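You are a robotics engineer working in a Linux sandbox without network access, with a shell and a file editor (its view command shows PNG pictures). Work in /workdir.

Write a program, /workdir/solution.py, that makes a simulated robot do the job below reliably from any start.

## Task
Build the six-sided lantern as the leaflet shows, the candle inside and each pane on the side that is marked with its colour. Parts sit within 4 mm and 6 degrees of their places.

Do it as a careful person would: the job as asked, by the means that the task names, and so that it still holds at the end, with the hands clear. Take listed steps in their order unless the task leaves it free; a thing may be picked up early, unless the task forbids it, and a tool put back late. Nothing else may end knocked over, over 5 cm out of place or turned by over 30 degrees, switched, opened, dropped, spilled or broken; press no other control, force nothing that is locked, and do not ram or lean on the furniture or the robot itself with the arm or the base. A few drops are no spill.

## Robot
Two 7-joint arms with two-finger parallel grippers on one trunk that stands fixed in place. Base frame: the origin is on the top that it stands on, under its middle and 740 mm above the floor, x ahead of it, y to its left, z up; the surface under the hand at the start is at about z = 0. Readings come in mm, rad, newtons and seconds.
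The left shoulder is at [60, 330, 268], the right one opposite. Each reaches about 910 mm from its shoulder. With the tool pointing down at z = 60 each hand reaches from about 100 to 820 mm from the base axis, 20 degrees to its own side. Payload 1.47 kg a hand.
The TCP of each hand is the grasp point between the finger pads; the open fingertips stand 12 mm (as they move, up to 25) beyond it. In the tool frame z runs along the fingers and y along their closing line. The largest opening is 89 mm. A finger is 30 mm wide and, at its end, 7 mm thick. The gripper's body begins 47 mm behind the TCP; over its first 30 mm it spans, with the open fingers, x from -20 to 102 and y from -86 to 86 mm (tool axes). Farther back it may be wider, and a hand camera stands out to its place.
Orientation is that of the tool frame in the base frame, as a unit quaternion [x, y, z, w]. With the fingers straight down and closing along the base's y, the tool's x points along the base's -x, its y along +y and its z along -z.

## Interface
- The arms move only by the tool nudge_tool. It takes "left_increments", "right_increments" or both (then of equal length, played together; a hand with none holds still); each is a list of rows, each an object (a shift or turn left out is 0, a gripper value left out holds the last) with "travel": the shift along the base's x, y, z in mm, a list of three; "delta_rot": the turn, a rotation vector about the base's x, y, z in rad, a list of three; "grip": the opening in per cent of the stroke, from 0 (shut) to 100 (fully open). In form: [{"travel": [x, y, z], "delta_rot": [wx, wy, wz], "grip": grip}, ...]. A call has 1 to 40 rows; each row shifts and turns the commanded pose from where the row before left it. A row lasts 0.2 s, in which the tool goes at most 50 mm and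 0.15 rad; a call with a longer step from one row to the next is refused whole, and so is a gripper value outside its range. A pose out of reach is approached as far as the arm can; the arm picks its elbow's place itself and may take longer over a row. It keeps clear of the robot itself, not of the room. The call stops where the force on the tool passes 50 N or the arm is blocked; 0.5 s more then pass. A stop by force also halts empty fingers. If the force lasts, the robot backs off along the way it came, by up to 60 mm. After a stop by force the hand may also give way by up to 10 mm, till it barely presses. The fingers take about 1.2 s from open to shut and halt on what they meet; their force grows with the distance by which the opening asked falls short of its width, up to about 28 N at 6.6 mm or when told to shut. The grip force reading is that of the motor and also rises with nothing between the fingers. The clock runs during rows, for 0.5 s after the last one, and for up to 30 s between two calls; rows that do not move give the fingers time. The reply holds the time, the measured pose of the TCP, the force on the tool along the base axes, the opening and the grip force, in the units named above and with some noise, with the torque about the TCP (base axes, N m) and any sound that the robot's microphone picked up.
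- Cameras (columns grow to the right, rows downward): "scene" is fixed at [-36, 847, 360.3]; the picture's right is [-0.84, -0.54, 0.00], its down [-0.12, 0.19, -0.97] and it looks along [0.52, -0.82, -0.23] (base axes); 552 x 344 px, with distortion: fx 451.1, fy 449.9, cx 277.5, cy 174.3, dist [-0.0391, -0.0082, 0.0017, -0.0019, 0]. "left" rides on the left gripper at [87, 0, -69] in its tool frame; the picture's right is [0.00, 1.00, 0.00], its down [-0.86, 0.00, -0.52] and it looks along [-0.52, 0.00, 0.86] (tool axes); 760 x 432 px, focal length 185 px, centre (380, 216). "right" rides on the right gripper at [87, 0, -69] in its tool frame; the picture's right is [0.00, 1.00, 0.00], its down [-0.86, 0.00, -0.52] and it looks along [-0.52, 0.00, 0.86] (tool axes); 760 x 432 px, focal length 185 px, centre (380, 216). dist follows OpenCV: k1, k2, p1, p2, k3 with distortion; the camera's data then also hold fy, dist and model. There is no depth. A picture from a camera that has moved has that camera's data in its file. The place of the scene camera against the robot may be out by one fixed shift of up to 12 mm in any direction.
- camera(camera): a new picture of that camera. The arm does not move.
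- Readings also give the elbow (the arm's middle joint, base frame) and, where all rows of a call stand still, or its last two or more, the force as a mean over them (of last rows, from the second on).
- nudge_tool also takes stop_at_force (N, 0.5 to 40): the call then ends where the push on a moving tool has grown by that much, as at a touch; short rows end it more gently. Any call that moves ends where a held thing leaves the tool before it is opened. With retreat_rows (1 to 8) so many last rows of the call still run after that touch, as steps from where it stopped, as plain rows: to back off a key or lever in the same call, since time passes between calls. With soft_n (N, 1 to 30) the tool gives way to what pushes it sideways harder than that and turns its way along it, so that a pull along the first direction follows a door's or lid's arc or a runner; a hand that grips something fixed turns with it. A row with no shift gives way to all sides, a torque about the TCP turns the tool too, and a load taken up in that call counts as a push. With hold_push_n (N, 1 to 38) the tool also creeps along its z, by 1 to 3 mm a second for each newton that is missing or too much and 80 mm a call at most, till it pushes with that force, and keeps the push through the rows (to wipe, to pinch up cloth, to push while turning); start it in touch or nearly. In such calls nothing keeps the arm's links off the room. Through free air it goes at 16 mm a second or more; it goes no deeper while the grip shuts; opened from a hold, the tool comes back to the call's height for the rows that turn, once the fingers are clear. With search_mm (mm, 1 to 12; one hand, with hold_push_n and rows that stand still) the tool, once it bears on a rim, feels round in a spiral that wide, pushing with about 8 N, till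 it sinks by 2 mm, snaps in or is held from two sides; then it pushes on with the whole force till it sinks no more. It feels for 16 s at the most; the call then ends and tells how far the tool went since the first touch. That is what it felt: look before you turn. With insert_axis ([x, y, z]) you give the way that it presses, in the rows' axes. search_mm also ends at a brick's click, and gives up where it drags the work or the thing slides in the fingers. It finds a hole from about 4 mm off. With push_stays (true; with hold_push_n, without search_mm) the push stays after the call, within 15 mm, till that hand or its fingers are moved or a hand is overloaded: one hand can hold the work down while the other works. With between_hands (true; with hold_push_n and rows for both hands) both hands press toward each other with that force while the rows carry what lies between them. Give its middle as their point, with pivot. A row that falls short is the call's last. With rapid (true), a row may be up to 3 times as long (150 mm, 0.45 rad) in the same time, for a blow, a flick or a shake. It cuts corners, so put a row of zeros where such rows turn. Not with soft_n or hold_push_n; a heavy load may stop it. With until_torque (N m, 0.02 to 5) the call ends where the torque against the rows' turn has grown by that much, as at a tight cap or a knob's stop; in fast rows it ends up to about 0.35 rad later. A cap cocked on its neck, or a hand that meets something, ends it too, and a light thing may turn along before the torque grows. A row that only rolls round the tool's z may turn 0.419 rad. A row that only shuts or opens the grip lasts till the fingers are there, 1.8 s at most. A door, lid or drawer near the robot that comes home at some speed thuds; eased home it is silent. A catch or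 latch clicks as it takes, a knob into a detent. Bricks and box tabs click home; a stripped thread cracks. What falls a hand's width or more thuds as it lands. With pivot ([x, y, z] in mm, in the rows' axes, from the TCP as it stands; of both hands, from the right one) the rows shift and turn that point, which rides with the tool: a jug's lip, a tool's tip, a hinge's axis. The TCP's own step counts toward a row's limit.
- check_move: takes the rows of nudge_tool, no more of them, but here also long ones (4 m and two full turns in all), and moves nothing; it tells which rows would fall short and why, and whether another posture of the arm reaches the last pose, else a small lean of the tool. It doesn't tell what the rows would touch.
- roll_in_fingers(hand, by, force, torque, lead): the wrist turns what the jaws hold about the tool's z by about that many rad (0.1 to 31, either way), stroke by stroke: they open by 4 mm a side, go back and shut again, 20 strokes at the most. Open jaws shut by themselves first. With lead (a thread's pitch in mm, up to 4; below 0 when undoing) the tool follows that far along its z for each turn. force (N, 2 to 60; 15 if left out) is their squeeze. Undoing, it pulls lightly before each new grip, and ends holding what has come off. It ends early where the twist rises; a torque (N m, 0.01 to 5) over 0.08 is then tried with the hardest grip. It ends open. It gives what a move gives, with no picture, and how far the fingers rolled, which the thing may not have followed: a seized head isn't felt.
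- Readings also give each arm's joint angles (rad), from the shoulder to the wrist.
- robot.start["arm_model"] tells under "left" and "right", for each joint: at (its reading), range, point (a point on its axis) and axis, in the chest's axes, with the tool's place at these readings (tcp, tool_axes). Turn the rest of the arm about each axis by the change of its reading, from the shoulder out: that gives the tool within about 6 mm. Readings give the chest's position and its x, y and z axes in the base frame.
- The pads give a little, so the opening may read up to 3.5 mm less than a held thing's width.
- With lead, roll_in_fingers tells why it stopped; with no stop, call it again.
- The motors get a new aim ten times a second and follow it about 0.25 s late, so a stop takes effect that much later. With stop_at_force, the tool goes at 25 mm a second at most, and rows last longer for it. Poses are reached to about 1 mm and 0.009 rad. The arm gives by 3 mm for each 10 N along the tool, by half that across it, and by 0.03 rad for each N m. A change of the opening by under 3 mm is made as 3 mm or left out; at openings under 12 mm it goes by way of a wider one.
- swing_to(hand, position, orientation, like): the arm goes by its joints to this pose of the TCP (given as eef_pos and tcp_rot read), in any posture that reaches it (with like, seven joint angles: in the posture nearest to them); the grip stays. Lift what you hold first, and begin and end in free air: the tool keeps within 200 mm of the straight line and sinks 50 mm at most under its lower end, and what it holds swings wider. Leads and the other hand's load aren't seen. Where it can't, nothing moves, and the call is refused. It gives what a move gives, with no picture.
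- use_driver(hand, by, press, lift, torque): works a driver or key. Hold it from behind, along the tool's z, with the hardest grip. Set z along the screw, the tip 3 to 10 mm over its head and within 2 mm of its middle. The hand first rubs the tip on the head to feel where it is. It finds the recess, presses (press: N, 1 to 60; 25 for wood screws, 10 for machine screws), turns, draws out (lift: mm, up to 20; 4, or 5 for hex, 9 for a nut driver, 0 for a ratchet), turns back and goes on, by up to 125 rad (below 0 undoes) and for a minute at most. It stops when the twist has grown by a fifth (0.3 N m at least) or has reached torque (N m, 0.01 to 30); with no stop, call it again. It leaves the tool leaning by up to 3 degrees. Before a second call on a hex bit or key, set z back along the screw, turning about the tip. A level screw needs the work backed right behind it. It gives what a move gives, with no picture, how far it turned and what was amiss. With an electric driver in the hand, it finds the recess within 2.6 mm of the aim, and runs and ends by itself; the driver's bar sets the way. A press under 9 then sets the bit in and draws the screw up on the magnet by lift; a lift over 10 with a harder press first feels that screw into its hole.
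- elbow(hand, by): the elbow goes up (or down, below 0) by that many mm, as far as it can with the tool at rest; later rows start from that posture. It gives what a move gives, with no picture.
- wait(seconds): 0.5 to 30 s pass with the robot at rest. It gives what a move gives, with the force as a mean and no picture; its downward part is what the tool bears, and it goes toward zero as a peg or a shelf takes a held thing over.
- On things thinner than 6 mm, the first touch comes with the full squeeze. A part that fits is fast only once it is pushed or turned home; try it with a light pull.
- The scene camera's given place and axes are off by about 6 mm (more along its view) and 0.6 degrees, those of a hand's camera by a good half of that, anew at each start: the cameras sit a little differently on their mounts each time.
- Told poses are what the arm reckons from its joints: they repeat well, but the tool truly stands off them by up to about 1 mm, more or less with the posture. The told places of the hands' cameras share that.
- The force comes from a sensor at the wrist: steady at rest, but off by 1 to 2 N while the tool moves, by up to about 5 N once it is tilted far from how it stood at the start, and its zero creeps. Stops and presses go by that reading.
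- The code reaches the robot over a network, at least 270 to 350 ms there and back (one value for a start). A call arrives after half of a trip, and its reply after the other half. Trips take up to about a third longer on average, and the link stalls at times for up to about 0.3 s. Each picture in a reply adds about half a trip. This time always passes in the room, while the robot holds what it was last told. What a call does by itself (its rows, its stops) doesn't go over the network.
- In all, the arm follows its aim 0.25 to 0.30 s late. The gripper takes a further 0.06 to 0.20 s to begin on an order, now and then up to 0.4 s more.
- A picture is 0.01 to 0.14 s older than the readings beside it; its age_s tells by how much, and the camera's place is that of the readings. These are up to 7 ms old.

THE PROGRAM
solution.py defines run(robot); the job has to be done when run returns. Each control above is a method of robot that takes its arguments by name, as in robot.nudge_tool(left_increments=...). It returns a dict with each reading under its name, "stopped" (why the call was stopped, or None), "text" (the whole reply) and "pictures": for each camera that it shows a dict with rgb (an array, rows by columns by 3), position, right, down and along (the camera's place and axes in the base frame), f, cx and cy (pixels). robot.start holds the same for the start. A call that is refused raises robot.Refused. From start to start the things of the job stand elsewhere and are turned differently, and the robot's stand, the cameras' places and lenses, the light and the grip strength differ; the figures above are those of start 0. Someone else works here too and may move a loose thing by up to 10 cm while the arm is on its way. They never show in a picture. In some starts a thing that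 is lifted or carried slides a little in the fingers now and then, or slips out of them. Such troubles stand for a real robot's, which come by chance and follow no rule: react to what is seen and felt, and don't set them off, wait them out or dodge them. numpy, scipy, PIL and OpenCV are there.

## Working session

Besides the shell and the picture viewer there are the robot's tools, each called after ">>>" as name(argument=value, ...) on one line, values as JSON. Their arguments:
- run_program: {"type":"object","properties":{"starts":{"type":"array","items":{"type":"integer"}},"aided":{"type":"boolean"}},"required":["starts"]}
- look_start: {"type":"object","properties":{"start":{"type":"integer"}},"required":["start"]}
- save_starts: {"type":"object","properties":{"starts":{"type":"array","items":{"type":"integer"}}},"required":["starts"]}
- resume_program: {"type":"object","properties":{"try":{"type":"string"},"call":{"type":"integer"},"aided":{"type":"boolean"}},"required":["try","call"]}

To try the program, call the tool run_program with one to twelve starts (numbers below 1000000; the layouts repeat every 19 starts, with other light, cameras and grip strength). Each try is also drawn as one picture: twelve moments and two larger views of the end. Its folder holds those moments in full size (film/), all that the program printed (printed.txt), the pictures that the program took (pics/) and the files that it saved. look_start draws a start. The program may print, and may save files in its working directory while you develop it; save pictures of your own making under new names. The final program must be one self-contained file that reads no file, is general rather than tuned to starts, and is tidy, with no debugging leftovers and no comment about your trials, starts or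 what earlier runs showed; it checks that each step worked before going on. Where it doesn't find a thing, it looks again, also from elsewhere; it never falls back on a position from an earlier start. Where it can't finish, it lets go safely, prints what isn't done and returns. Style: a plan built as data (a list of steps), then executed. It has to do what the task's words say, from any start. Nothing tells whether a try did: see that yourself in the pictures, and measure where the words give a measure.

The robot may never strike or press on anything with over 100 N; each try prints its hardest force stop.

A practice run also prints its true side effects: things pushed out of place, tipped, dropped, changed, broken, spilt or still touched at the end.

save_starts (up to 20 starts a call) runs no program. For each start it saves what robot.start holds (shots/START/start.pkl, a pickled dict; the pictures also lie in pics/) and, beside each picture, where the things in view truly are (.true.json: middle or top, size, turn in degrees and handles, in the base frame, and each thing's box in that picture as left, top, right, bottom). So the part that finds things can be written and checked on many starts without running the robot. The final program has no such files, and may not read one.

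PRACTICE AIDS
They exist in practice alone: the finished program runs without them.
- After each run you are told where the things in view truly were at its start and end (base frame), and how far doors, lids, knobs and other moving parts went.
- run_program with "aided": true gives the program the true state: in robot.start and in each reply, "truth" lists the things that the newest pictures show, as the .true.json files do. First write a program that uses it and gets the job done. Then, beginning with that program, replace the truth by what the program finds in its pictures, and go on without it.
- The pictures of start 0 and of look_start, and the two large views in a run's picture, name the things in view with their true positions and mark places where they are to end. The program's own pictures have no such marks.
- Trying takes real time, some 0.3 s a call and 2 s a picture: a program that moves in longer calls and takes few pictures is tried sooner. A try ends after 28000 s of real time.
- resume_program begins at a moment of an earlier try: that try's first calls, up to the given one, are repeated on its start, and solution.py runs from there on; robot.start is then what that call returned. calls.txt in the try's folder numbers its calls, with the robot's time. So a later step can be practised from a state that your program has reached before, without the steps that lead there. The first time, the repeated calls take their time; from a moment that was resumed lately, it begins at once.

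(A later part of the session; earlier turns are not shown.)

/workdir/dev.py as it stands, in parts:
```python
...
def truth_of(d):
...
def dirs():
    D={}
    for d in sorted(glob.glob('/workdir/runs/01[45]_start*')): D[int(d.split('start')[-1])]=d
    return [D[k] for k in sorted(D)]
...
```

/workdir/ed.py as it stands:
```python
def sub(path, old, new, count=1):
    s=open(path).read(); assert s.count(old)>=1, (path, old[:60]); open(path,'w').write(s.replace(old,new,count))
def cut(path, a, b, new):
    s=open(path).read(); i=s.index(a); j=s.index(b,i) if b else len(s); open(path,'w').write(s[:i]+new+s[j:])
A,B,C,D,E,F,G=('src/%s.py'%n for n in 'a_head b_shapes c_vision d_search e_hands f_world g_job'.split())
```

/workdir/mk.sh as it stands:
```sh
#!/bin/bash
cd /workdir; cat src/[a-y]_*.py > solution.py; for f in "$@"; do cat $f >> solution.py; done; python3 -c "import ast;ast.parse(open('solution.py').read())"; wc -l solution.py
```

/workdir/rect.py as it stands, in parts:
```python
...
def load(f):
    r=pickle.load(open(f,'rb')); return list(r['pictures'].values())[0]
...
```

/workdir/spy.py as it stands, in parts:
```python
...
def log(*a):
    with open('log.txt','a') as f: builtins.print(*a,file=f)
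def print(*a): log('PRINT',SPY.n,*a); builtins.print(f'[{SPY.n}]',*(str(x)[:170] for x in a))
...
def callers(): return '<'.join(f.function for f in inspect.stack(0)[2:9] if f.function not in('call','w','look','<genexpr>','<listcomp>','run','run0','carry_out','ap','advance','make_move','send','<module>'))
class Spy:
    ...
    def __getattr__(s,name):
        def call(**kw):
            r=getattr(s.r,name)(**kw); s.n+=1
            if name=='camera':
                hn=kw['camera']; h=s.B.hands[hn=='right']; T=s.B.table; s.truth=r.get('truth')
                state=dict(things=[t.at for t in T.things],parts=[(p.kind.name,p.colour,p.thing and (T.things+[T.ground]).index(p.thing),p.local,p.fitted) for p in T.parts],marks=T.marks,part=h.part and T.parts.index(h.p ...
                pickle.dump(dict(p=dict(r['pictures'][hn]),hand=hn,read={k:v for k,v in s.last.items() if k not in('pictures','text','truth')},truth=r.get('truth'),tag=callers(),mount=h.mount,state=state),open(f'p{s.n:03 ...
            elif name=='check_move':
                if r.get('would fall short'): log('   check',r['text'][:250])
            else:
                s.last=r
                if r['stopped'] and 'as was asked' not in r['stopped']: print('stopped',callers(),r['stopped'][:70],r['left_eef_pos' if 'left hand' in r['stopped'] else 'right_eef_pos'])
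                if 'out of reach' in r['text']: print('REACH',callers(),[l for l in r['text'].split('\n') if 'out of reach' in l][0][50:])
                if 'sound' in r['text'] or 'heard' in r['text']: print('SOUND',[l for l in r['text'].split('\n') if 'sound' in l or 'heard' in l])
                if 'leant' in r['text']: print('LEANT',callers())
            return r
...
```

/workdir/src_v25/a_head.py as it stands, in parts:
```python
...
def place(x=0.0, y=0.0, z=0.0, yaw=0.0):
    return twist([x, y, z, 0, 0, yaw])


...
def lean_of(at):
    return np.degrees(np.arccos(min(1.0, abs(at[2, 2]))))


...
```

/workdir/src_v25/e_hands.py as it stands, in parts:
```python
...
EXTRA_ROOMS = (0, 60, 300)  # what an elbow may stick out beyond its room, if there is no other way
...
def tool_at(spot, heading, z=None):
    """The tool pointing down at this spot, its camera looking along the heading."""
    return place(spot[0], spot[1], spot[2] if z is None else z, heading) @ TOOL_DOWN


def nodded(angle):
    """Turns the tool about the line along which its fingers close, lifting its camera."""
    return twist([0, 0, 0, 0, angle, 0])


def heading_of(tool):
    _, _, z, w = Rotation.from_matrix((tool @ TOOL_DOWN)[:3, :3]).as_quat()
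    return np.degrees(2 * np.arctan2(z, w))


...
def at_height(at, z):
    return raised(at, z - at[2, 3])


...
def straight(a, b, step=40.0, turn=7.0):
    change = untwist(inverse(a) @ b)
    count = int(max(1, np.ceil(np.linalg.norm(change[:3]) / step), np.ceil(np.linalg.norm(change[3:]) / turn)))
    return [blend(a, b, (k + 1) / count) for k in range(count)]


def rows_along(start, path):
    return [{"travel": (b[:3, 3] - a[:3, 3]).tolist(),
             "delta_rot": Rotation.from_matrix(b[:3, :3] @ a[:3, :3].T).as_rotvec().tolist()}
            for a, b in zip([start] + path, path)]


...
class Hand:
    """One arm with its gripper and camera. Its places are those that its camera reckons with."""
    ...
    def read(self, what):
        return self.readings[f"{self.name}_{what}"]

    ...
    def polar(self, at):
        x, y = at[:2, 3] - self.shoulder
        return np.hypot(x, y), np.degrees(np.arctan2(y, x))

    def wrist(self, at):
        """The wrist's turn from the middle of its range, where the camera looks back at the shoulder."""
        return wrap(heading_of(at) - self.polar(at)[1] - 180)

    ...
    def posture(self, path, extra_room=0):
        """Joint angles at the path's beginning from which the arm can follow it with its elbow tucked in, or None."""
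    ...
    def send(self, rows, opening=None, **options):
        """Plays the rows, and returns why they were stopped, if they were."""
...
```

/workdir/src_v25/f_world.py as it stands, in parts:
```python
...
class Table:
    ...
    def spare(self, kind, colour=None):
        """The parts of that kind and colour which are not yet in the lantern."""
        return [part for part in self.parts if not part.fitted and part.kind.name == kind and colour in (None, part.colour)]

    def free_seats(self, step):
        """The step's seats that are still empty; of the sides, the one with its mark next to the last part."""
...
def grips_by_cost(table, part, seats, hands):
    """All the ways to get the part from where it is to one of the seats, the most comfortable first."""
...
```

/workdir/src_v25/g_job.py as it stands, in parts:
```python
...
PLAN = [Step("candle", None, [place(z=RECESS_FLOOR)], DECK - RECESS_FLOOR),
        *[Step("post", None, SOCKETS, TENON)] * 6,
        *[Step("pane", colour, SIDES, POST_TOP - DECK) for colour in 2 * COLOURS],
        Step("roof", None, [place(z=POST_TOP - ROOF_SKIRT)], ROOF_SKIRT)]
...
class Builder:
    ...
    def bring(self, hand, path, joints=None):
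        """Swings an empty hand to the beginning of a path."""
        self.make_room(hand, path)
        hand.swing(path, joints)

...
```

```bash
cd /workdir && cat > t42.py <<'E'
exec(open('dev.py').read())
class R: start=pickle.load(open('shots/6/start.pkl','rb'))
rd=dict(R.start); H=Hand(R,'left',rd),Hand(R,'right',rd)
T=Table()
for t,at in zip(T.things,[place(409,-72,0,174),place(568,306,0,-14),place(325,215,0,98.4),place(298,-270,0,66.7),place(117,240)]): t.at=at
part=T.spare('candle')[0]
seats=T.free_seats(PLAN[0])
G=grips_by_cost(T,part,seats,H)
print(len(G))
for cost,h,g,seat,end in G[:10]+G[-3:]: print(round(cost),h.name,heading_of(g.tool).round(),lean_of(g.tool).round(),h.polar(part.at@g.tool),h.polar(end),[h.posture([at_height(part.at@g.tool,280),part.at@g.tool],r) is not None for r in EXTRA_ROOMS])
print(H[0].shoulder)
E
python3 t42.py; diff <(sed -n '/^def grips_by_cost/,/^def clear/p' src_v24/f_world.py) <(sed -n '/^def grips_by_cost/,/^def clear/p' src/f_world.py) | head -120
```

```text
164
150 left 120.0 10.0 (np.float64(106.44721696690804), np.float64(-57.623757037090556)) (np.float64(532.2824532144564), np.float64(-49.02976080136226)) [False, False, False]
181 left 135.0 10.0 (np.float64(106.44721696690804), np.float64(-57.623757037090556)) (np.float64(532.2824532144564), np.float64(-49.02976080136226)) [False, False, False]
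193 left 135.0 20.0 (np.float64(106.44721696690804), np.float64(-57.623757037090556)) (np.float64(532.2824532144564), np.float64(-49.02976080136226)) [False, False, False]
195 left 120.0 20.0 (np.float64(106.44721696690804), np.float64(-57.623757037090556)) (np.float64(532.2824532144564), np.float64(-49.02976080136226)) [False, False, False]
195 left 105.0 20.0 (np.float64(106.44721696690804), np.float64(-57.623757037090556)) (np.float64(532.2824532144564), np.float64(-49.02976080136226)) [False, False, False]
253 left 135.0 30.0 (np.float64(106.44721696690804), np.float64(-57.623757037090556)) (np.float64(532.2824532144564), np.float64(-49.02976080136226)) [True, True, True]
255 left 120.0 30.0 (np.float64(106.44721696690804), np.float64(-57.623757037090556)) (np.float64(532.2824532144564), np.float64(-49.02976080136226)) [True, True, True]
258 left 150.0 20.0 (np.float64(106.44721696690804), np.float64(-57.623757037090556)) (np.float64(532.2824532144564), np.float64(-49.02976080136226)) [False, False, False]
260 left 105.0 30.0 (np.float64(106.44721696690804), np.float64(-57.623757037090556)) (np.float64(532.2824532144564), np.float64(-49.02976080136226)) [True, True, True]
273 left 105.0 10.0 (np.float64(106.44721696690804), np.float64(-57.623757037090556)) (np.float64(532.2824532144564), np.float64(-49.02976080136226)) [False, False, False]
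6443 left 150.0 20.0 (np.float64(106.44721696690804), np.float64(-57.623757037090556)) (np.float64(532.2824532144564), np.float64(-49.02976080136226)) [False, False, False]
6476 left 105.0 20.0 (np.float64(106.44721696690804), np.float64(-57.623757037090556)) (np.float64(532.2824532144564), np.float64(-49.02976080136226)) [False, False, False]
6555 left 255.0 30.0 (np.float64(106.44721696690804), np.float64(-57.623757037090556)) (np.float64(532.2824532144564), np.float64(-49.02976080136226)) [False, False, False]
[ 60.  329.9]
8c8
<         start, hand_shape = part.at @ grip.tool, gripper_shape(grip.opening - 3).solid(CAMERA_HOUSING)
---
>         start, hand_shape = part.at @ grip.tool, whole_hand(round(grip.opening) - 3)
11c11,12
<         if astray and any(is_blocked(hand_shape, backed_off(part, grip, by), kit, solids) for by in (2, 20, 45)):
---
>         stages = [(hand_shape, 2), (whole_hand(round(grip.width)), 2), (hand_shape, 20), (hand_shape, 45)]
>         if astray and any(is_blocked(shape, backed_off(part, grip, by), kit, solids) for shape, by in stages):
16,17c17,18
<             if grip.across:
<                 seat, end = None, hand.level(0)
---
>             if grip.purpose != "seat":
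>                 seat, end = None, hand.level(0) if grip.purpose == "pass" else at_height(start, TRAVEL_HEIGHT)
38,84c39,51
<     """Yields the grips that an arm can carry through, first those which keep its elbow tucked in."""
<     grips = grips_by_cost(table, part, seats, hands)
<     for extra_room, dearer_by in ((0, 120), (60, 120), (300, 120), (0, 500), (300, 500), (300, 2000)):
<         for cost, hand, grip, seat, end in grips:
<             if cost > grips[0][0] + dearer_by:
<                 break
<             near = backed_off(part, grip, 75)
<             over = at_height(near, max(TRAVEL_HEIGHT, near[2, 3] + 30))
<             path = [over] + straight(over, near, 60) + [backed_off(part, grip, 0), near, over]
<             path += hand.route(over, end, step=70, turn=25)
<             joints = hand.posture(path, extra_room)
<             if joints is not None:
<                 yield Way(hand, part, grip, seat, joints, path)
< 
< 
< def level_room(points, obstacles):
<     """How much room these points have on average, seen from above."""
<     return np.minimum(cKDTree(obstacles[:, :2]).query(points[:, :2])[0], 45).mean()
< 
< 
< def shoves(table, part, hands):
<     """Yields ways to shove a part that cannot be gripped to where it has more room, the most promising first."""
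<     body, solids, kit = apply(part.at, part.kind.rough.filling), table.shape(without=part), kit_points(table, part)
<     obstacles, middle = np.vstack([kit, room_points(table, part, hands)]), body.mean(0)
<     finger, found = gripper_shape(0).solid(CAMERA_HOUSING), []
<     least = min(solids.clearance(body).min(), 0) - 2
<     for bearing, length in product(range(0, 360, 15), (45, 75, 110)):
<         along = place(yaw=bearing)[:3, 0]
<         if any(solids.clearance(body + by * along).min() < least for by in range(15, length + 1, 15)):
<             continue
<         gain = level_room(body + length * along, obstacles) - 0.05 * length
<         if not (WORK_AREA[0] + 90 < middle[:2] + length * along[:2]).all():
<             continue
<         for tip, aside, turn in product({1, DECK + 3, max(1, middle[2] - 10)}, (0, -12, 12), range(0, 360, 90)):
<             ahead = apply(inverse(place(*middle[:2], tip, bearing) @ place(y=aside)), body)
<             ahead = ahead[(abs(ahead[:, 1]) < 10) & (ahead[:, 2] > 1)]
<             if len(ahead):
<                 spot = apply(place(*middle[:2], tip, bearing), [ahead[:, 0].min() - 26, aside, finger_length(0)])
<                 line = [tool_at(spot + by * along, bearing + turn) for by in np.linspace(0, length + 15, 6)]
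<                 found.append((0.1 * abs(aside) + 0.03 * abs(tip - middle[2]) - gain, line))
<     for _, line in sorted(found, key=lambda one: one[0]):
<         if room_for(finger, line[0], body) > 3 and not any(is_blocked(finger, at, obstacles, solids) for at in line):
<             path = [at_height(line[0], TRAVEL_HEIGHT), *line, at_height(line[-1], TRAVEL_HEIGHT)]
<             for hand in sorted(hands, key=lambda hand: abs(hand.polar(line[0])[0] - 380)):
<                 joints = hand.posture(path) if abs(hand.wrist(line[0])) < WRIST_RANGE else None
<                 if joints is not None:
<                     yield Way(hand, part, None, None, joints, path)
---
>     """Yields the grips that an arm can carry through, with a liking for those which keep its elbow tucked in."""
>     trials = sorted(product(grips_by_cost(table, part, seats, hands), EXTRA_ROOMS), key=lambda one: one[0][0] + 2 * one[1])
>     for (cost, hand, grip, seat, end), extra_room in trials[:400]:
>         near = backed_off(part, grip, 75)
>         over = at_height(near, max(TRAVEL_HEIGHT, near[2, 3] + 30))
>         path = [over] + straight(over, near, 60) + [backed_off(part, grip, 0), near, over]
>         path += hand.route(over, end, step=70, turn=25)
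>         joints = hand.posture(path, extra_room) if cost < 2500 else None
>         if joints is not None:
>             yield Way(hand, part, grip, seat, joints, path)
> 
> 
> def clear_places(table, hand, hands):
```

```bash
cd /workdir && tail -14 runs/028_start6/calls.txt | cut -c1-400; ls -d runs/*_start6; sed -n 20,40p runs/025_start6/calls.txt | cut -c1-300; grep -n "CANDLE" runs/02*_start6/log.txt
```

```text
18 36.3 s nudge_tool
19 39.5 s swing_to
20 43.5 s swing_to
21 45.0 s nudge_tool
22 45.4 s camera
23 47.7 s nudge_tool
24 48.1 s camera
25 52.6 s nudge_tool
26 53.0 s camera
27 57.6 s nudge_tool
28 58.0 s camera
29 67.1 s nudge_tool
30 73.2 s swing_to
31 74.3 s swing_to
runs/014_start6
runs/015_start6
runs/023_start6
runs/025_start6
runs/028_start6
20 45.0 s swing_to
21 46.5 s nudge_tool
22 46.9 s camera
23 49.2 s nudge_tool
24 49.6 s camera
25 54.2 s nudge_tool
26 54.5 s camera
27 59.2 s nudge_tool
28 59.5 s camera
29 70.0 s nudge_tool
30 73.4 s swing_to
31 73.7 s check_move
32 75.8 s nudge_tool
33 76.2 s camera
34 78.6 s nudge_tool
35 79.0 s camera
36 80.7 s nudge_tool
37 83.5 s nudge_tool
38 85.0 s nudge_tool
39 86.7 s nudge_tool
40 88.7 s nudge_tool
runs/023_start6/log.txt:46:[194 370s] CANDLE left turn 120 lean 30 r 108 wrist -2 -17
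runs/025_start6/log.txt:16:[31 73s] CANDLE left turn 105 lean 30 r 106 wrist -17 -17 cost 110
```

```bash
cd /workdir && python3 - <<'E'
exec(open('ed.py').read())
sub('spy.py',"            r=getattr(s.r,name)(**kw); s.n+=1\n","""            try: r=getattr(s.r,name)(**kw)
            except s.Refused as e: log('   REFUSED',name,callers(),str(e)[:300],{k:np.round(v,2) for k,v in kw.items() if k in('position','like')}); raise
            s.n+=1
""")
E
cat > only1.py <<'E'

PLAN=PLAN[:1]
E
./mk.sh only1.py spy.py
```

```text
1964 solution.py
```

>>> run_program(starts=[6], aided=true)

```text
start 6: the program ran to its end; ended at 545 s after 345 calls; force stops 0; side effects: none; picture: runs/029_start6/film.png
truly, at the start (base frame, mm): lantern plinth middle [409.0, -72.0, 11.0], turned 174.0 degrees; lantern post middle [284.0, 264.0, 70.0], turned -82.0 degrees; lantern post middle [293.0, 210.0, 70.0], turned -82.0 degrees; lantern post middle [301.0, 155.0, 70.0], turned -82.0 degrees; lantern post middle [344.0, 273.0, 70.0], turned -82.0 degrees; lantern post middle [352.0, 219.0, 70.0], turned -82.0 degrees; lantern post middle [360.0, 164.0, 70.0], turned -82.0 degrees; orange pane middle [265.0, -212.0, 62.0], turned -113.0 degrees; green pane middle [316.0, -233.0, 62.0], turned -113.0 degrees; blue pane middle [232.0, -289.0, 62.0], turned -113.0 degrees; orange pane middle [333.0, -332.0, 62.0], turned -113.0 degrees; green pane middle [363.0, -254.0, 62.0], turned -113.0 degrees; blue pane middle [283.0, -311.0, 62.0], turned -113.0 degrees; flameless votive middle [118.0, 237.0, 34.0], turned 164.0 degrees; lantern roof middle [567.0, 306.0, 51.0], turned -74.0 degrees; pane holder middle [297.0, -271.0, 12.0], turned -113.0 degrees
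truly, at the end (base frame, mm): lantern plinth middle [409.0, -72.0, 11.0], turned 174.0 degrees; lantern post middle [284.0, 264.0, 70.0], turned -82.0 degrees; lantern post middle [293.0, 210.0, 70.0], turned -82.0 degrees; lantern post middle [301.0, 155.0, 70.0], turned -82.0 degrees; lantern post middle [344.0, 273.0, 70.0], turned -82.0 degrees; lantern post middle [352.0, 219.0, 70.0], turned -82.0 degrees; lantern post middle [360.0, 164.0, 70.0], turned -82.0 degrees; orange pane middle [265.0, -212.0, 62.0], turned -113.0 degrees; green pane middle [316.0, -233.0, 62.0], turned -113.0 degrees; blue pane middle [232.0, -289.0, 62.0], turned -113.0 degrees; orange pane middle [333.0, -332.0, 62.0], turned -113.0 degrees; green pane middle [363.0, -254.0, 62.0], turned -113.0 degrees; blue pane middle [283.0, -311.0, 62.0], turned -113.0 degrees; flameless votive middle [118.0, 237.0, 34.0], turned 164.0 degrees; lantern roof middle [567.0, 306.0, 51.0], turned -74.0 degrees; pane holder middle [297.0, -271.0, 12.0], turned -113.0 degrees
6] REACH follow<glide<take<fetch rm can: row 5 (row 5: the arm would meet the robot's body; short by 12.0 mm and 0.0 rad)
[198] REACH follow<glide<settle<take<fetch rm can: row 1 (row 1: the arm would meet the robot's body; short by 8.0 mm and 0.0 rad)
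[198] candle: the left arm did not get there (out of reach)
[208] FOUND ('candle', '[118. 238.  34.] err [-0.   0.8  0. ] lean 0.0/0 yaw 0/164') 
[214] REACH follow<glide<take<fetch rm can: row 5 (row 5: the arm would meet the robot's body; short by 12.0 mm and 0.0 rad)
[216] REACH follow<glide<settle<take<fetch rm can: row 1 (row 1: the arm would meet the robot's body; short by 8.0 mm and 0.0 rad)
[216] candle: the left arm did not get there (out of reach)
[226] FOUND ('candle', '[118. 238.  34.] err [-0.1  0.7  0. ] lean 0.0/0 yaw 0/164') 
[232] REACH follow<glide<take<fetch rm can: row 5 (row 5: the arm would meet the robot's body; short by 11.0 mm and 0.0 rad)
[234] REACH follow<glide<settle<take<fetch rm can: row 1 (row 1: the arm would meet the robot's body; short by 8.0 mm and 0.0 rad)
[234] candle: the left arm did not get there (out of reach)
[244] FOUND ('candle', '[118. 238.  34.] err [-0.3  0.8  0. ] lean 0.0/0 yaw 0/164') 
[250] REACH follow<glide<take<fetch rm can: row 5 (row 5: the arm would meet the robot's body; short by 12.0 mm and 0.0 rad)
[252] REACH follow<glide<settle<take<fetch rm can: row 1 (row 1: the arm would meet the robot's body; short by 9.0 mm and 0.0 rad)
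[252] candle: the left arm did not get there (out of reach)
[262] FOUND ('candle', '[118. 238.  34.] err [0.1 0.9 0. ] lean 0.0/0 yaw 0/164') 
[268] REACH follow<glide<take<fetch rm can: row 5 (row 5: the arm would meet the robot's body; short by 12.0 mm and 0.0 rad)
[270] REACH follow<glide<settle<take<fetch rm can: row 1 (row 1: the arm would meet the robot's body; short by 9.0 mm and 0.0 rad)
[270] candle: the left arm did not get there (out of reach)
[280] FOUND ('candle', '[118. 238.  34.] err [-0.   0.7  0. ] lean 0.0/0 yaw 0/164') 
[286] REACH follow<glide<take<fetch rm can: row 5 (row 5: the arm would meet the robot's body; short by 12.0 mm and 0.0 rad)
[288] REACH follow<glide<settle<take<fetch rm can: row 1 (row 1: the arm would meet the robot's body; short by 8.0 mm and 0.0 rad)
[288] candle: the left arm did not get there (out of reach)
[298] FOUND ('candle', '[118. 238.  34.] err [-0.4  0.8  0. ] lean 0.0/0 yaw 0/164') 
[298] Stopped: no candle can be got into its place.
[300] Not done: candle.
time 544.5 cpu 35
```

```bash
cd /workdir && sed -n 14,50p runs/029_start6/log.txt | cut -c1-420; echo; sed -n 14,30p runs/025_start6/log.txt | cut -c1-300;  grep -n -A8 "CANDLE" runs/023_start6/log.txt | cut -c1-250
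```

```text
[28 59s] search pane holder {} 299.2 -271.7 0.0 y67.1 l0.0 0.74
[28 59s] search candle {} 115.4 238.5 0.0 y0.0 l0.0 0.58
[31 70s] CANDLE left turn 150 lean 30 r 107 wrist 29 -17 cost 110
[33 73s]   track candle 119.7 236.3 0.0 y0.0 l0.0 s0.73 n78
PRINT 34 REACH follow<glide<take<fetch rm can: row 5 (row 5: the arm would meet the robot's body; short by 11.0 mm and 0.0 rad)
[35 75s]   track candle 118.7 237.3 0.0 y0.0 l0.0 s0.61 n76
PRINT 36 REACH follow<glide<settle<take<fetch rm can: row 1 (row 1: the arm would meet the robot's body; short by 8.0 mm and 0.0 rad)
PRINT 36 candle: the left arm did not get there (out of reach)
   REFUSED swing_to swing<bring<look_round<look_for it found no way there; nothing moved {'position': array([148.62, 239.47, 280.  ]), 'like': array([ 1.42,  0.35, -0.  ,  1.44, -0.  ,  1.35, -1.8 ])}
   REFUSED swing_to swing<bring<look_round<look_for it found no way there; nothing moved {'position': array([115.61, 207.48, 280.  ]), 'like': array([ 1.47,  0.21, -0.  ,  1.63, -0.  ,  1.3 , -0.  ])}
   REFUSED swing_to swing<bring<look_round<look_for it found no way there; nothing moved {'position': array([ 89.84, 245.55, 280.  ]), 'like': array([ 1.52,  0.35, -0.  ,  1.44, -0.  ,  1.35,  1.8 ])}
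[46 95s] search candle {'near': False} 117.9 237.8 0.0 y0.0 l0.0 0.94
[46 95s]   locate candle [-0.3 -0.1  0.5  0.   0.3  0. ] s0.95 n234 sd [0.6 0.5 0.4 0.7 0.9 0. ]
PRINT 46 FOUND ('candle', '[118. 238.  34.] err [-0.1  0.8  0. ] lean 0.0/0 yaw 0/164') 
[49 102s] CANDLE left turn 150 lean 30 r 109 wrist 28 -17 cost 110
[51 104s]   track candle 119.7 236.7 0.0 y0.0 l0.0 s0.76 n78
PRINT 52 REACH follow<glide<take<fetch rm can: row 5 (row 5: the arm would meet the robot's body; short by 11.0 mm and 0.0 rad)
[53 106s]   track candle 118.5 237.1 0.0 y0.0 l0.0 s0.57 n76
PRINT 54 REACH follow<glide<settle<take<fetch rm can: row 1 (row 1: the arm would meet the robot's body; short by 8.0 mm and 0.0 rad)
PRINT 54 candle: the left arm did not get there (out of reach)
   REFUSED swing_to swing<bring<look_round<look_for it found no way there; nothing moved {'position': array([148.45, 239.2 , 280.  ]), 'like': array([ 1.42,  0.35, -0.  ,  1.44, -0.  ,  1.35, -1.8 ])}
   REFUSED swing_to swing<bring<look_round<look_for it found no way there; nothing moved {'position': array([115.44, 207.21, 280.  ]), 'like': array([ 1.47,  0.21, -0.  ,  1.63, -0.  ,  1.3 , -0.  ])}
   REFUSED swing_to swing<bring<look_round<look_for it found no way there; nothing moved {'position': array([ 89.67, 245.27, 280.  ]), 'like': array([ 1.52,  0.35, -0.  ,  1.44, -0.  ,  1.35,  1.8 ])}
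[64 125s] search candle {'near': False} 117.8 238.1 0.0 y0.0 l0.0 0.92
[64 125s]   locate candle [-0.5 -0.1 -0.   0.1  0.   0. ] s0.92 n234 sd [0.6 0.5 0.4 0.7 0.9 0. ]
PRINT 64 FOUND ('candle', '[118. 238.  34.] err [-0.2  1.1  0. ] lean 0.0/0 yaw 0/164') 
[67 133s] CANDLE left turn 150 lean 30 r 109 wrist 28 -17 cost 110
[69 135s]   track candle 119.4 236.5 0.0 y0.0 l0.0 s0.72 n78
PRINT 70 REACH follow<glide<take<fetch rm can: row 5 (row 5: the arm would meet the robot's body; short by 12.0 mm and 0.0 rad)
[71 138s]   track candle 119.0 236.6 0.0 y0.0 l0.0 s0.53 n76
PRINT 72 REACH follow<glide<settle<take<fetch rm can: row 1 (row 1: the arm would meet the robot's body; short by 9.0 mm and 0.0 rad)
PRINT 72 candle: the left arm did not get there (out of reach)
   REFUSED swing_to swing<bring<look_round<look_for it found no way there; nothing moved {'position': array([148.95, 238.71, 280.  ]), 'like': array([ 1.42,  0.34, -0.  ,  1.45, -0.  ,  1.35, -1.8 ])}
   REFUSED swing_to swing<bring<look_round<look_for it found no way there; nothing moved {'position': array([115.92, 206.75, 280.  ]), 'like': array([ 1.47,  0.21, -0.  ,  1.63, -0.  ,  1.3 , -0.  ])}
   REFUSED swing_to swing<bring<look_round<look_for it found no way there; nothing moved {'position': array([ 90.18, 244.84, 280.  ]), 'like': array([ 1.52,  0.34, -0.  ,  1.45, -0.  ,  1.35,  1.8 ])}
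[82 158s] search candle {'near': False} 118.1 237.9 0.0 y0.0 l0.0 0.93
[82 158s]   locate candle [-0.5 -0.2  0.4  0.2  0.2  0. ] s0.91 n234 sd [0.6 0.5 0.5 0.8 0.9 0. ]

[28 59s] search pane holder {} 298.4 -270.7 0.0 y66.7 l0.0 0.88
[28 59s] search candle {} 116.6 240.1 0.0 y0.0 l0.0 0.76
[31 73s] CANDLE left turn 105 lean 30 r 106 wrist -17 -17 cost 110
[33 76s]   track candle 119.0 236.2 0.0 y0.0 l0.0 s0.82 n78
[35 79s]   track candle 118.8 237.5 0.0 y0.0 l0.0 s0.55 n76
[39 87s]   close True opening 37.4 miss [-0.2 -0.  -0.1  0.1 -0.   0. ] force [0.3, 0.1, 0.5]
[43 97s]   in hand [ 0.6 -1.1  1.5 -0.1 -0.   0. ] s0.58
[43 97s]   track plinth 409.3 -73.1 0.0 y53.9 l0.0 s0.85 n337
[47 104s]   in hand [ 0.6 -1.   1.1 -0.1  0.   0. ] s0.68
[47 104s]   track plinth 409.2 -71.9 0.0 y53.9 l0.0 s0.64 n331
[49 111s]   short 2.1 miss [-0.3  0.4 -2.3  0.  -0.2  0.2]
[53 118s]   track plinth 408.8 -72.1 0.0 y53.8 l0.0 s0.85 n462
[53 118s]   locate candle [ 0.1 -0.1  1.1  0.3  0.8 -0. ] s0.94 n53 sd [0.8 0.5 0.8 0.7 0.8 0. ]
[57 124s] POST left turn -90 lean 0 r 236 wrist 24 19 cost 0
[59 127s]   track post holder 322.8 213.9 0.0 y98.5 l0.0 s0.76 n641
[61 129s]   track post holder 322.7 213.9 0.0 y98.4 l0.0 s0.72 n636
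[69 143s]   close True opening 17.8 miss [ 0.8 -0.3 -0.4 -0.2 -0.  -0.2] force [0.3, 0.0, 0.0]
46:[194 370s] CANDLE left turn 120 lean 30 r 108 wrist -2 -17
47-[196 373s]   track candle 119.1 236.2 0.0 y0.0 l0.0 s0.81 n78
48-[198 376s]   track candle 118.6 236.6 0.0 y0.0 l0.0 s0.59 n76
49-PRINT 206 SOUND ['heard: thud']
50-DROP 208 candle None 13 [213. 115. 280.]
51-PRINT 222 DROPPED candle None [('lantern post', [301.0, 48.0, 9.0], -50.0, 90), ('lantern post', [416.0, 68.0, 9.0], 157.0, 90), ('orange pane', [303.0, -233.0, 26.0], -130.0, 90), ('green pane', [319.0, -134.0, 15.0], 160.0, 100), ('blue pane', [
52-[225 427s] ROOF left turn 135 lean 0 r 509 wrist 3 -2
53-[227 430s]   track roof 568.1 306.4 0.0 y45.5 l0.0 s0.99 n150
54-[229 432s]   track roof 568.1 306.3 0.0 y45.6 l0.0 s0.98 n144
```

```bash
cd /workdir && cat > t43.py <<'E'
exec(open('dev.py').read())
for d in dirs():
    T=truth_of(d)
    out=[]
    for k,at in T.items():
        r=min(np.hypot(at[0,3]-60,at[1,3]-s*330) for s in(1,-1))
        out.append('%s %4.0f %4.0f r%3.0f'%(k,at[0,3],at[1,3],r))
    print(d.split('start')[-1].rjust(2),' | '.join(out))
E
python3 t43.py; python3 -c "
import pickle;s=pickle.load(open('/workdir/shots/6/start.pkl','rb'));import pprint;pprint.pprint(s['arm_model']['left'],width=200)"; cat runs/029_start6/printed.txt | head -5
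```

```text
 1 plinth  226   97 r286 | posts  240  358 r182 | panes  381 -165 r361 | candle  359   79 r390 | roof  427  453 r387
 2 plinth  276  156 r277 | posts  264  366 r207 | panes  284  -51 r358 | candle  419   41 r461 | roof  476  462 r436
 3 plinth  429   -2 r494 | posts  208  137 r243 | panes  381 -253 r330 | candle  260   -4 r382 | roof  457  353 r398
 4 plinth  349   17 r426 | posts  315  265 r263 | panes  265 -194 r246 | candle  202  139 r238 | roof  450  224 r404
 5 plinth  319  146 r318 | posts  254  393 r204 | panes  389  -58 r427 | candle  138  134 r211 | roof  451  418 r401
 6 plinth  409  -72 r434 | posts  322  214 r287 | panes  297 -271 r244 | candle  118  237 r110 | roof  567  306 r508
 7 plinth  416  -73 r439 | posts  315  186 r293 | panes  388 -302 r329 | candle  249   34 r351 | roof  508  258 r454
 9 plinth  408   76 r431 | posts  229  236 r193 | panes  373 -207 r336 | candle  307  -58 r367 | roof  457  312 r397
10 plinth  368   31 r429 | posts  209  270 r161 | panes  299 -195 r274 | candle  214  -41 r327 | roof  415  375 r358
11 plinth  206  -37 r327 | posts  326  193 r299 | panes  331 -279 r276 | candle  405   43 r449 | roof  535  220 r488
12 plinth  347   21 r422 | posts  267  261 r218 | panes  324 -205 r292 | candle  200   47 r316 | roof  593  288 r535
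13 plinth  367   56 r411 | posts  150  164 r189 | panes  362 -171 r341 | candle  215  -73 r300 | roof  448  380 r391
14 plinth  260   -1 r385 | posts  287  220 r252 | panes  344 -243 r297 | candle  427  -94 r436 | roof  532  325 r472
15 plinth  200  -16 r344 | posts  302  223 r265 | panes  248 -226 r215 | candle  389    9 r460 | roof  520  326 r460
16 plinth  290   22 r384 | posts  286  245 r241 | panes  219 -202 r204 | candle  459   84 r469 | roof  506  301 r447
17 plinth  366   42 r420 | posts  274  297 r217 | panes  405 -171 r380 | candle  221  164 r231 | roof  493  341 r433
{'at': [1.05296, -0.33196, -0.36268, 2.0169, -0.11781, 1.43676, -2.41833],
 'axis': [[0.0, 0.0, -1.0], [0.8689, 0.495, 0.0], [0.1614, -0.2832, -0.9454], [0.6464, 0.7542, -0.1156], [-0.7424, 0.6566, 0.1329], [0.6626, 0.749, 0.0008], [-0.0011, -0.0001, 1.0]],
 'point': [[60.0, 330.0, 0.0], [60.0, 330.0, 0.0], [12.7, 413.0, 277.0], [51.9, 381.9, 293.0], [319.8, 157.0, 323.8], [319.8, 157.0, 323.8], [376.8, 106.6, 226.9]],
 'range': [[-3.05433, 3.05433], [-2.02458, 2.05949], [-3.05433, 3.05433], [-0.05236, 3.15905], [-3.05433, 3.05433], [-1.65806, 3.10669], [-3.05433, 3.05433]],
 'slides': [False, False, False, False, False, False, False],
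 'tcp': [377.0, 106.7, 77.1],
 'tool_axes': [[-1.0, 0.001, -0.0011], [0.001, 1.0, 0.0001], [0.0011, 0.0001, -1.0]]}
[34] REACH follow<glide<take<fetch rm can: row 5 (row 5: the arm would meet the robot's body; short by 11.0 mm and 0.0 rad)
[36] REACH follow<glide<settle<take<fetch rm can: row 1 (row 1: the arm would meet the robot's body; short by 8.0 mm and 0.0 rad)
[36] candle: the left arm did not get there (out of reach)
[46] FOUND ('candle', '[118. 238.  34.] err [-0.1  0.8  0. ] lean 0.0/0 yaw 0/164') 
[52] REACH follow<glide<take<fetch rm can: row 5 (row 5: the arm would meet the robot's body; short by 11.0 mm and 0.0 rad)
```

```bash
cd /workdir && ls runs/029_start6/film | head -20; ls runs/029_start6/pics | head
```

```text
00_0s.png
01_30s.png
02_54s.png
03_81s.png
04_108s.png
05_137s.png
06_187s.png
07_232s.png
08_290s.png
09_359s.png
10_444s.png
11_545s.png
000_left.json
000_left.png
000_right.json
000_right.png
000_scene.json
000_scene.png
002_right.json
002_right.png
005_left.json
005_left.png
```

View /workdir/runs/029_start6/film.png

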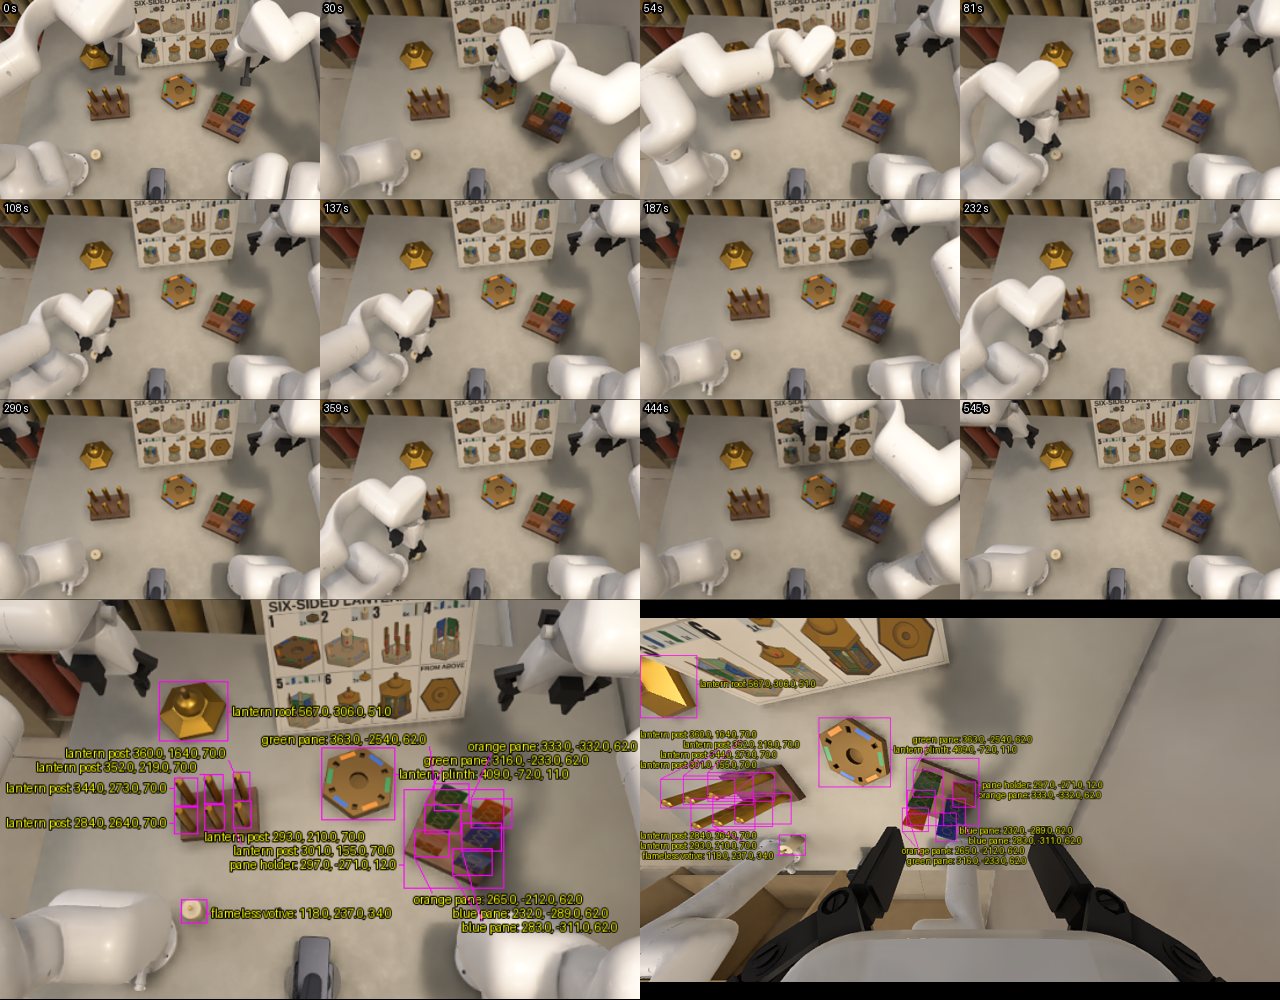

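```bash
cd /workdir && cat > e9.py <<'E'

def run(robot):
    np.set_printoptions(precision=2,suppress=True,linewidth=200)
    B=Builder(robot); spot=place(118.5,237.3)
    for hand,turns,tilts in ((B.hands[0],(75,90,105,120,135,150,165),(-20,-30,-38)),(B.hands[1],(-120,-100,-80,-60,-40),(0,20,40))):
        for tilt in tilts:
            for turn in turns:
                g=spot@tool_at([0,0,42],turn)@nodded(tilt)
                over=at_height(g,280); r,az=hand.polar(over)
                far=place(*(max(r,230)-r)*place(yaw=az)[:2,0])@over
                path=[far]+straight(far,over)+straight(over,g,20)
                j=hand.posture(path,300)
                if j is None: print(hand.name,turn,tilt,'no posture'); continue
                try: B.bring(hand,path,j)
                except Trouble as e: print(hand.name,turn,tilt,str(e)[:80]); continue
                rep=robot.check_move(**{f"{hand.name}_increments":[dict(r,grip=70) for r in rows_along(hand.at,path[1:])]})
                print(hand.name,turn,tilt,'wrist %.0f'%hand.wrist(g),len(path)-1,np.array(hand.read('joint angles')),str(rep.get('would fall short'))[:260])
E
./mk.sh e9.py
```

```text
1898 solution.py
```

>>> run_program(starts=[6], aided=true)

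```text
start 6: the program ran to its end; ended at 36 s after 44 calls; force stops 0; side effects: none; picture: runs/030_start6/film.png
truly, at the start (base frame, mm): lantern plinth middle [409.0, -72.0, 11.0], turned 174.0 degrees; lantern post middle [284.0, 264.0, 70.0], turned -82.0 degrees; lantern post middle [293.0, 210.0, 70.0], turned -82.0 degrees; lantern post middle [301.0, 155.0, 70.0], turned -82.0 degrees; lantern post middle [344.0, 273.0, 70.0], turned -82.0 degrees; lantern post middle [352.0, 219.0, 70.0], turned -82.0 degrees; lantern post middle [360.0, 164.0, 70.0], turned -82.0 degrees; orange pane middle [265.0, -212.0, 62.0], turned -113.0 degrees; green pane middle [316.0, -233.0, 62.0], turned -113.0 degrees; blue pane middle [232.0, -289.0, 62.0], turned -113.0 degrees; orange pane middle [333.0, -332.0, 62.0], turned -113.0 degrees; green pane middle [363.0, -254.0, 62.0], turned -113.0 degrees; blue pane middle [283.0, -311.0, 62.0], turned -113.0 degrees; flameless votive middle [118.0, 237.0, 34.0], turned 164.0 degrees; lantern roof middle [567.0, 306.0, 51.0], turned -74.0 degrees; pane holder middle [297.0, -271.0, 12.0], turned -113.0 degrees
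truly, at the end (base frame, mm): lantern plinth middle [409.0, -72.0, 11.0], turned 174.0 degrees; lantern post middle [284.0, 264.0, 70.0], turned -82.0 degrees; lantern post middle [293.0, 210.0, 70.0], turned -82.0 degrees; lantern post middle [301.0, 155.0, 70.0], turned -82.0 degrees; lantern post middle [344.0, 273.0, 70.0], turned -82.0 degrees; lantern post middle [352.0, 219.0, 70.0], turned -82.0 degrees; lantern post middle [360.0, 164.0, 70.0], turned -82.0 degrees; orange pane middle [265.0, -212.0, 62.0], turned -113.0 degrees; green pane middle [316.0, -233.0, 62.0], turned -113.0 degrees; blue pane middle [232.0, -289.0, 62.0], turned -113.0 degrees; orange pane middle [333.0, -332.0, 62.0], turned -113.0 degrees; green pane middle [363.0, -254.0, 62.0], turned -113.0 degrees; blue pane middle [283.0, -311.0, 62.0], turned -113.0 degrees; flameless votive middle [118.0, 237.0, 34.0], turned 164.0 degrees; lantern roof middle [567.0, 306.0, 51.0], turned -74.0 degrees; pane holder middle [297.0, -271.0, 12.0], turned -113.0 degrees
left 75 -20 no posture
left 90 -20 no posture
left 105 -20 no posture
left 120 -20 no posture
left 135 -20 no posture
left 150 -20 no posture
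left 165 -20 no posture
left 75 -30 wrist -47 16 [ 1.45 -0.5  -0.12  2.35 -0.3   1.75 -0.46] None
left 90 -30 wrist -32 16 [ 1.05 -0.44  0.13  2.31 -0.15  1.76 -0.4 ] None
left 105 -30 wrist -17 16 [ 0.99 -0.4   0.11  2.27 -0.07  1.78 -0.23] None
left 120 -30 wrist -2 16 [ 0.97 -0.39  0.04  2.26 -0.01  1.79 -0.04] None
left 135 -30 wrist 13 16 [ 0.97 -0.39 -0.04  2.27  0.07  1.79  0.15] None
left 150 -30 wrist 28 16 [ 0.9  -0.42 -0.06  2.29  0.14  1.77  0.33] None
left 165 -30 wrist 43 16 [ 0.87 -0.48 -0.11  2.34  0.21  1.73  0.52] None
left 75 -38 wrist -47 16 [ 1.11 -0.39  0.2   2.31 -0.26  1.79 -0.54] None
left 90 -38 wrist -32 16 [ 1.04 -0.33  0.18  2.24 -0.18  1.84 -0.37] None
left 105 -38 wrist -17 16 [ 1.02 -0.28  0.1   2.2  -0.1   1.87 -0.2 ] None
left 120 -38 wrist -2 16 [ 0.95 -0.27  0.07  2.18 -0.01  1.89 -0.03] None
left 135 -38 wrist 13 16 [ 0.93 -0.27 -0.02  2.19  0.08  1.88  0.14] None
left 150 -38 wrist 28 16 [ 0.86 -0.3  -0.05  2.23  0.18  1.86  0.29] None
left 165 -38 wrist 43 16 [ 0.86 -0.36 -0.14  2.28  0.25  1.82  0.47] None
right -120 0 the right arm cannot swing there (it found no way there; nothing moved)
right -100 0 the right arm cannot swing there (it found no way there; nothing moved)
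right -80 0 the right arm cannot swing there (it found no way there; nothing moved)
right -60 0 the right arm cannot swing there (it found no way there; nothing moved)
right -40 0 the right arm cannot swing there (it found no way there; nothing moved)
right -120 20 the right arm cannot swing there (it found no way there; nothing moved)
right -100 20 the right arm cannot swing there (it found no way there; nothing moved)
right -80 20 the right arm cannot swing there (it found no way there; nothing moved)
right -60 20 the right arm cannot swing there (it found no way there; nothing moved)
right -40 20 the right arm cannot swing there (it found no way there; nothing moved)
right -120 40 the right arm cannot swing there (it found no way there; nothing moved)
right -100 40 the right arm cannot swing there (it found no way there; nothing moved)
right -80 40 the right arm cannot swing there (it found no way there; nothing moved)
right -60 40 the right arm cannot swing there (it found no way there; nothing moved)
right -40 40 the right arm cannot swing there (it found no way there; nothing moved)
```

```bash
cd /workdir && cat runs/030_start6/printed.txt | cut -c1-330
```

```text
left 75 -20 no posture
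left 90 -20 no posture
left 105 -20 no posture
left 120 -20 no posture
left 135 -20 no posture
left 150 -20 no posture
left 165 -20 no posture
left 75 -30 wrist -47 16 [ 1.45 -0.5  -0.12  2.35 -0.3   1.75 -0.46] None
left 90 -30 wrist -32 16 [ 1.05 -0.44  0.13  2.31 -0.15  1.76 -0.4 ] None
left 105 -30 wrist -17 16 [ 0.99 -0.4   0.11  2.27 -0.07  1.78 -0.23] None
left 120 -30 wrist -2 16 [ 0.97 -0.39  0.04  2.26 -0.01  1.79 -0.04] None
left 135 -30 wrist 13 16 [ 0.97 -0.39 -0.04  2.27  0.07  1.79  0.15] None
left 150 -30 wrist 28 16 [ 0.9  -0.42 -0.06  2.29  0.14  1.77  0.33] None
left 165 -30 wrist 43 16 [ 0.87 -0.48 -0.11  2.34  0.21  1.73  0.52] None
left 75 -38 wrist -47 16 [ 1.11 -0.39  0.2   2.31 -0.26  1.79 -0.54] None
left 90 -38 wrist -32 16 [ 1.04 -0.33  0.18  2.24 -0.18  1.84 -0.37] None
left 105 -38 wrist -17 16 [ 1.02 -0.28  0.1   2.2  -0.1   1.87 -0.2 ] None
left 120 -38 wrist -2 16 [ 0.95 -0.27  0.07  2.18 -0.01  1.89 -0.03] None
left 135 -38 wrist 13 16 [ 0.93 -0.27 -0.02  2.19  0.08  1.88  0.14] None
left 150 -38 wrist 28 16 [ 0.86 -0.3  -0.05  2.23  0.18  1.86  0.29] None
left 165 -38 wrist 43 16 [ 0.86 -0.36 -0.14  2.28  0.25  1.82  0.47] None
right -120 0 the right arm cannot swing there (it found no way there; nothing moved)
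right -100 0 the right arm cannot swing there (it found no way there; nothing moved)
right -80 0 the right arm cannot swing there (it found no way there; nothing moved)
right -60 0 the right arm cannot swing there (it found no way there; nothing moved)
right -40 0 the right arm cannot swing there (it found no way there; nothing moved)
right -120 20 the right arm cannot swing there (it found no way there; nothing moved)
right -100 20 the right arm cannot swing there (it found no way there; nothing moved)
right -80 20 the right arm cannot swing there (it found no way there; nothing moved)
right -60 20 the right arm cannot swing there (it found no way there; nothing moved)
right -40 20 the right arm cannot swing there (it found no way there; nothing moved)
right -120 40 the right arm cannot swing there (it found no way there; nothing moved)
right -100 40 the right arm cannot swing there (it found no way there; nothing moved)
right -80 40 the right arm cannot swing there (it found no way there; nothing moved)
right -60 40 the right arm cannot swing there (it found no way there; nothing moved)
right -40 40 the right arm cannot swing there (it found no way there; nothing moved)
```

```bash
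cd /workdir && grep -h "   check" runs/*/log.txt | cut -c1-260 | sort | uniq -c | sort -rn | head -8; python3 - <<'E'
exec(open('ed.py').read())
s=open('e9.py').read()
s=s.replace("((B.hands[0],(75,90,105,120,135,150,165),(-20,-30,-38)),(B.hands[1],(-120,-100,-80,-60,-40),(0,20,40)))","((B.hands[0],(90,105,120,135,150,165),(-30,-36)),)")
s=s.replace("str(rep.get('would fall short'))[:260])","""rep['text'][:200],list(rep))
                for p in straight(hand.at,over)[-1:]+[at_height(g,z) for z in (200,130,95,70,50)]:
                    st=hand.send(rows_along(hand.at,straight(hand.at,p,25))+[{"travel":[0,0,0]}]*2,62)
                    miss=np.linalg.norm(hand.at[:3,3]-p[:3,3])
                    if miss>2 or st: print('    z',p[2,3],'miss %.1f'%miss,st,np.array(hand.read('joint angles')))
                hand.send(rows_along(hand.at,straight(hand.at,over,25)+straight(over,far)))""")
open('e9.py','w').write(s)
E
./mk.sh e9.py
```

```text
1903 solution.py
```

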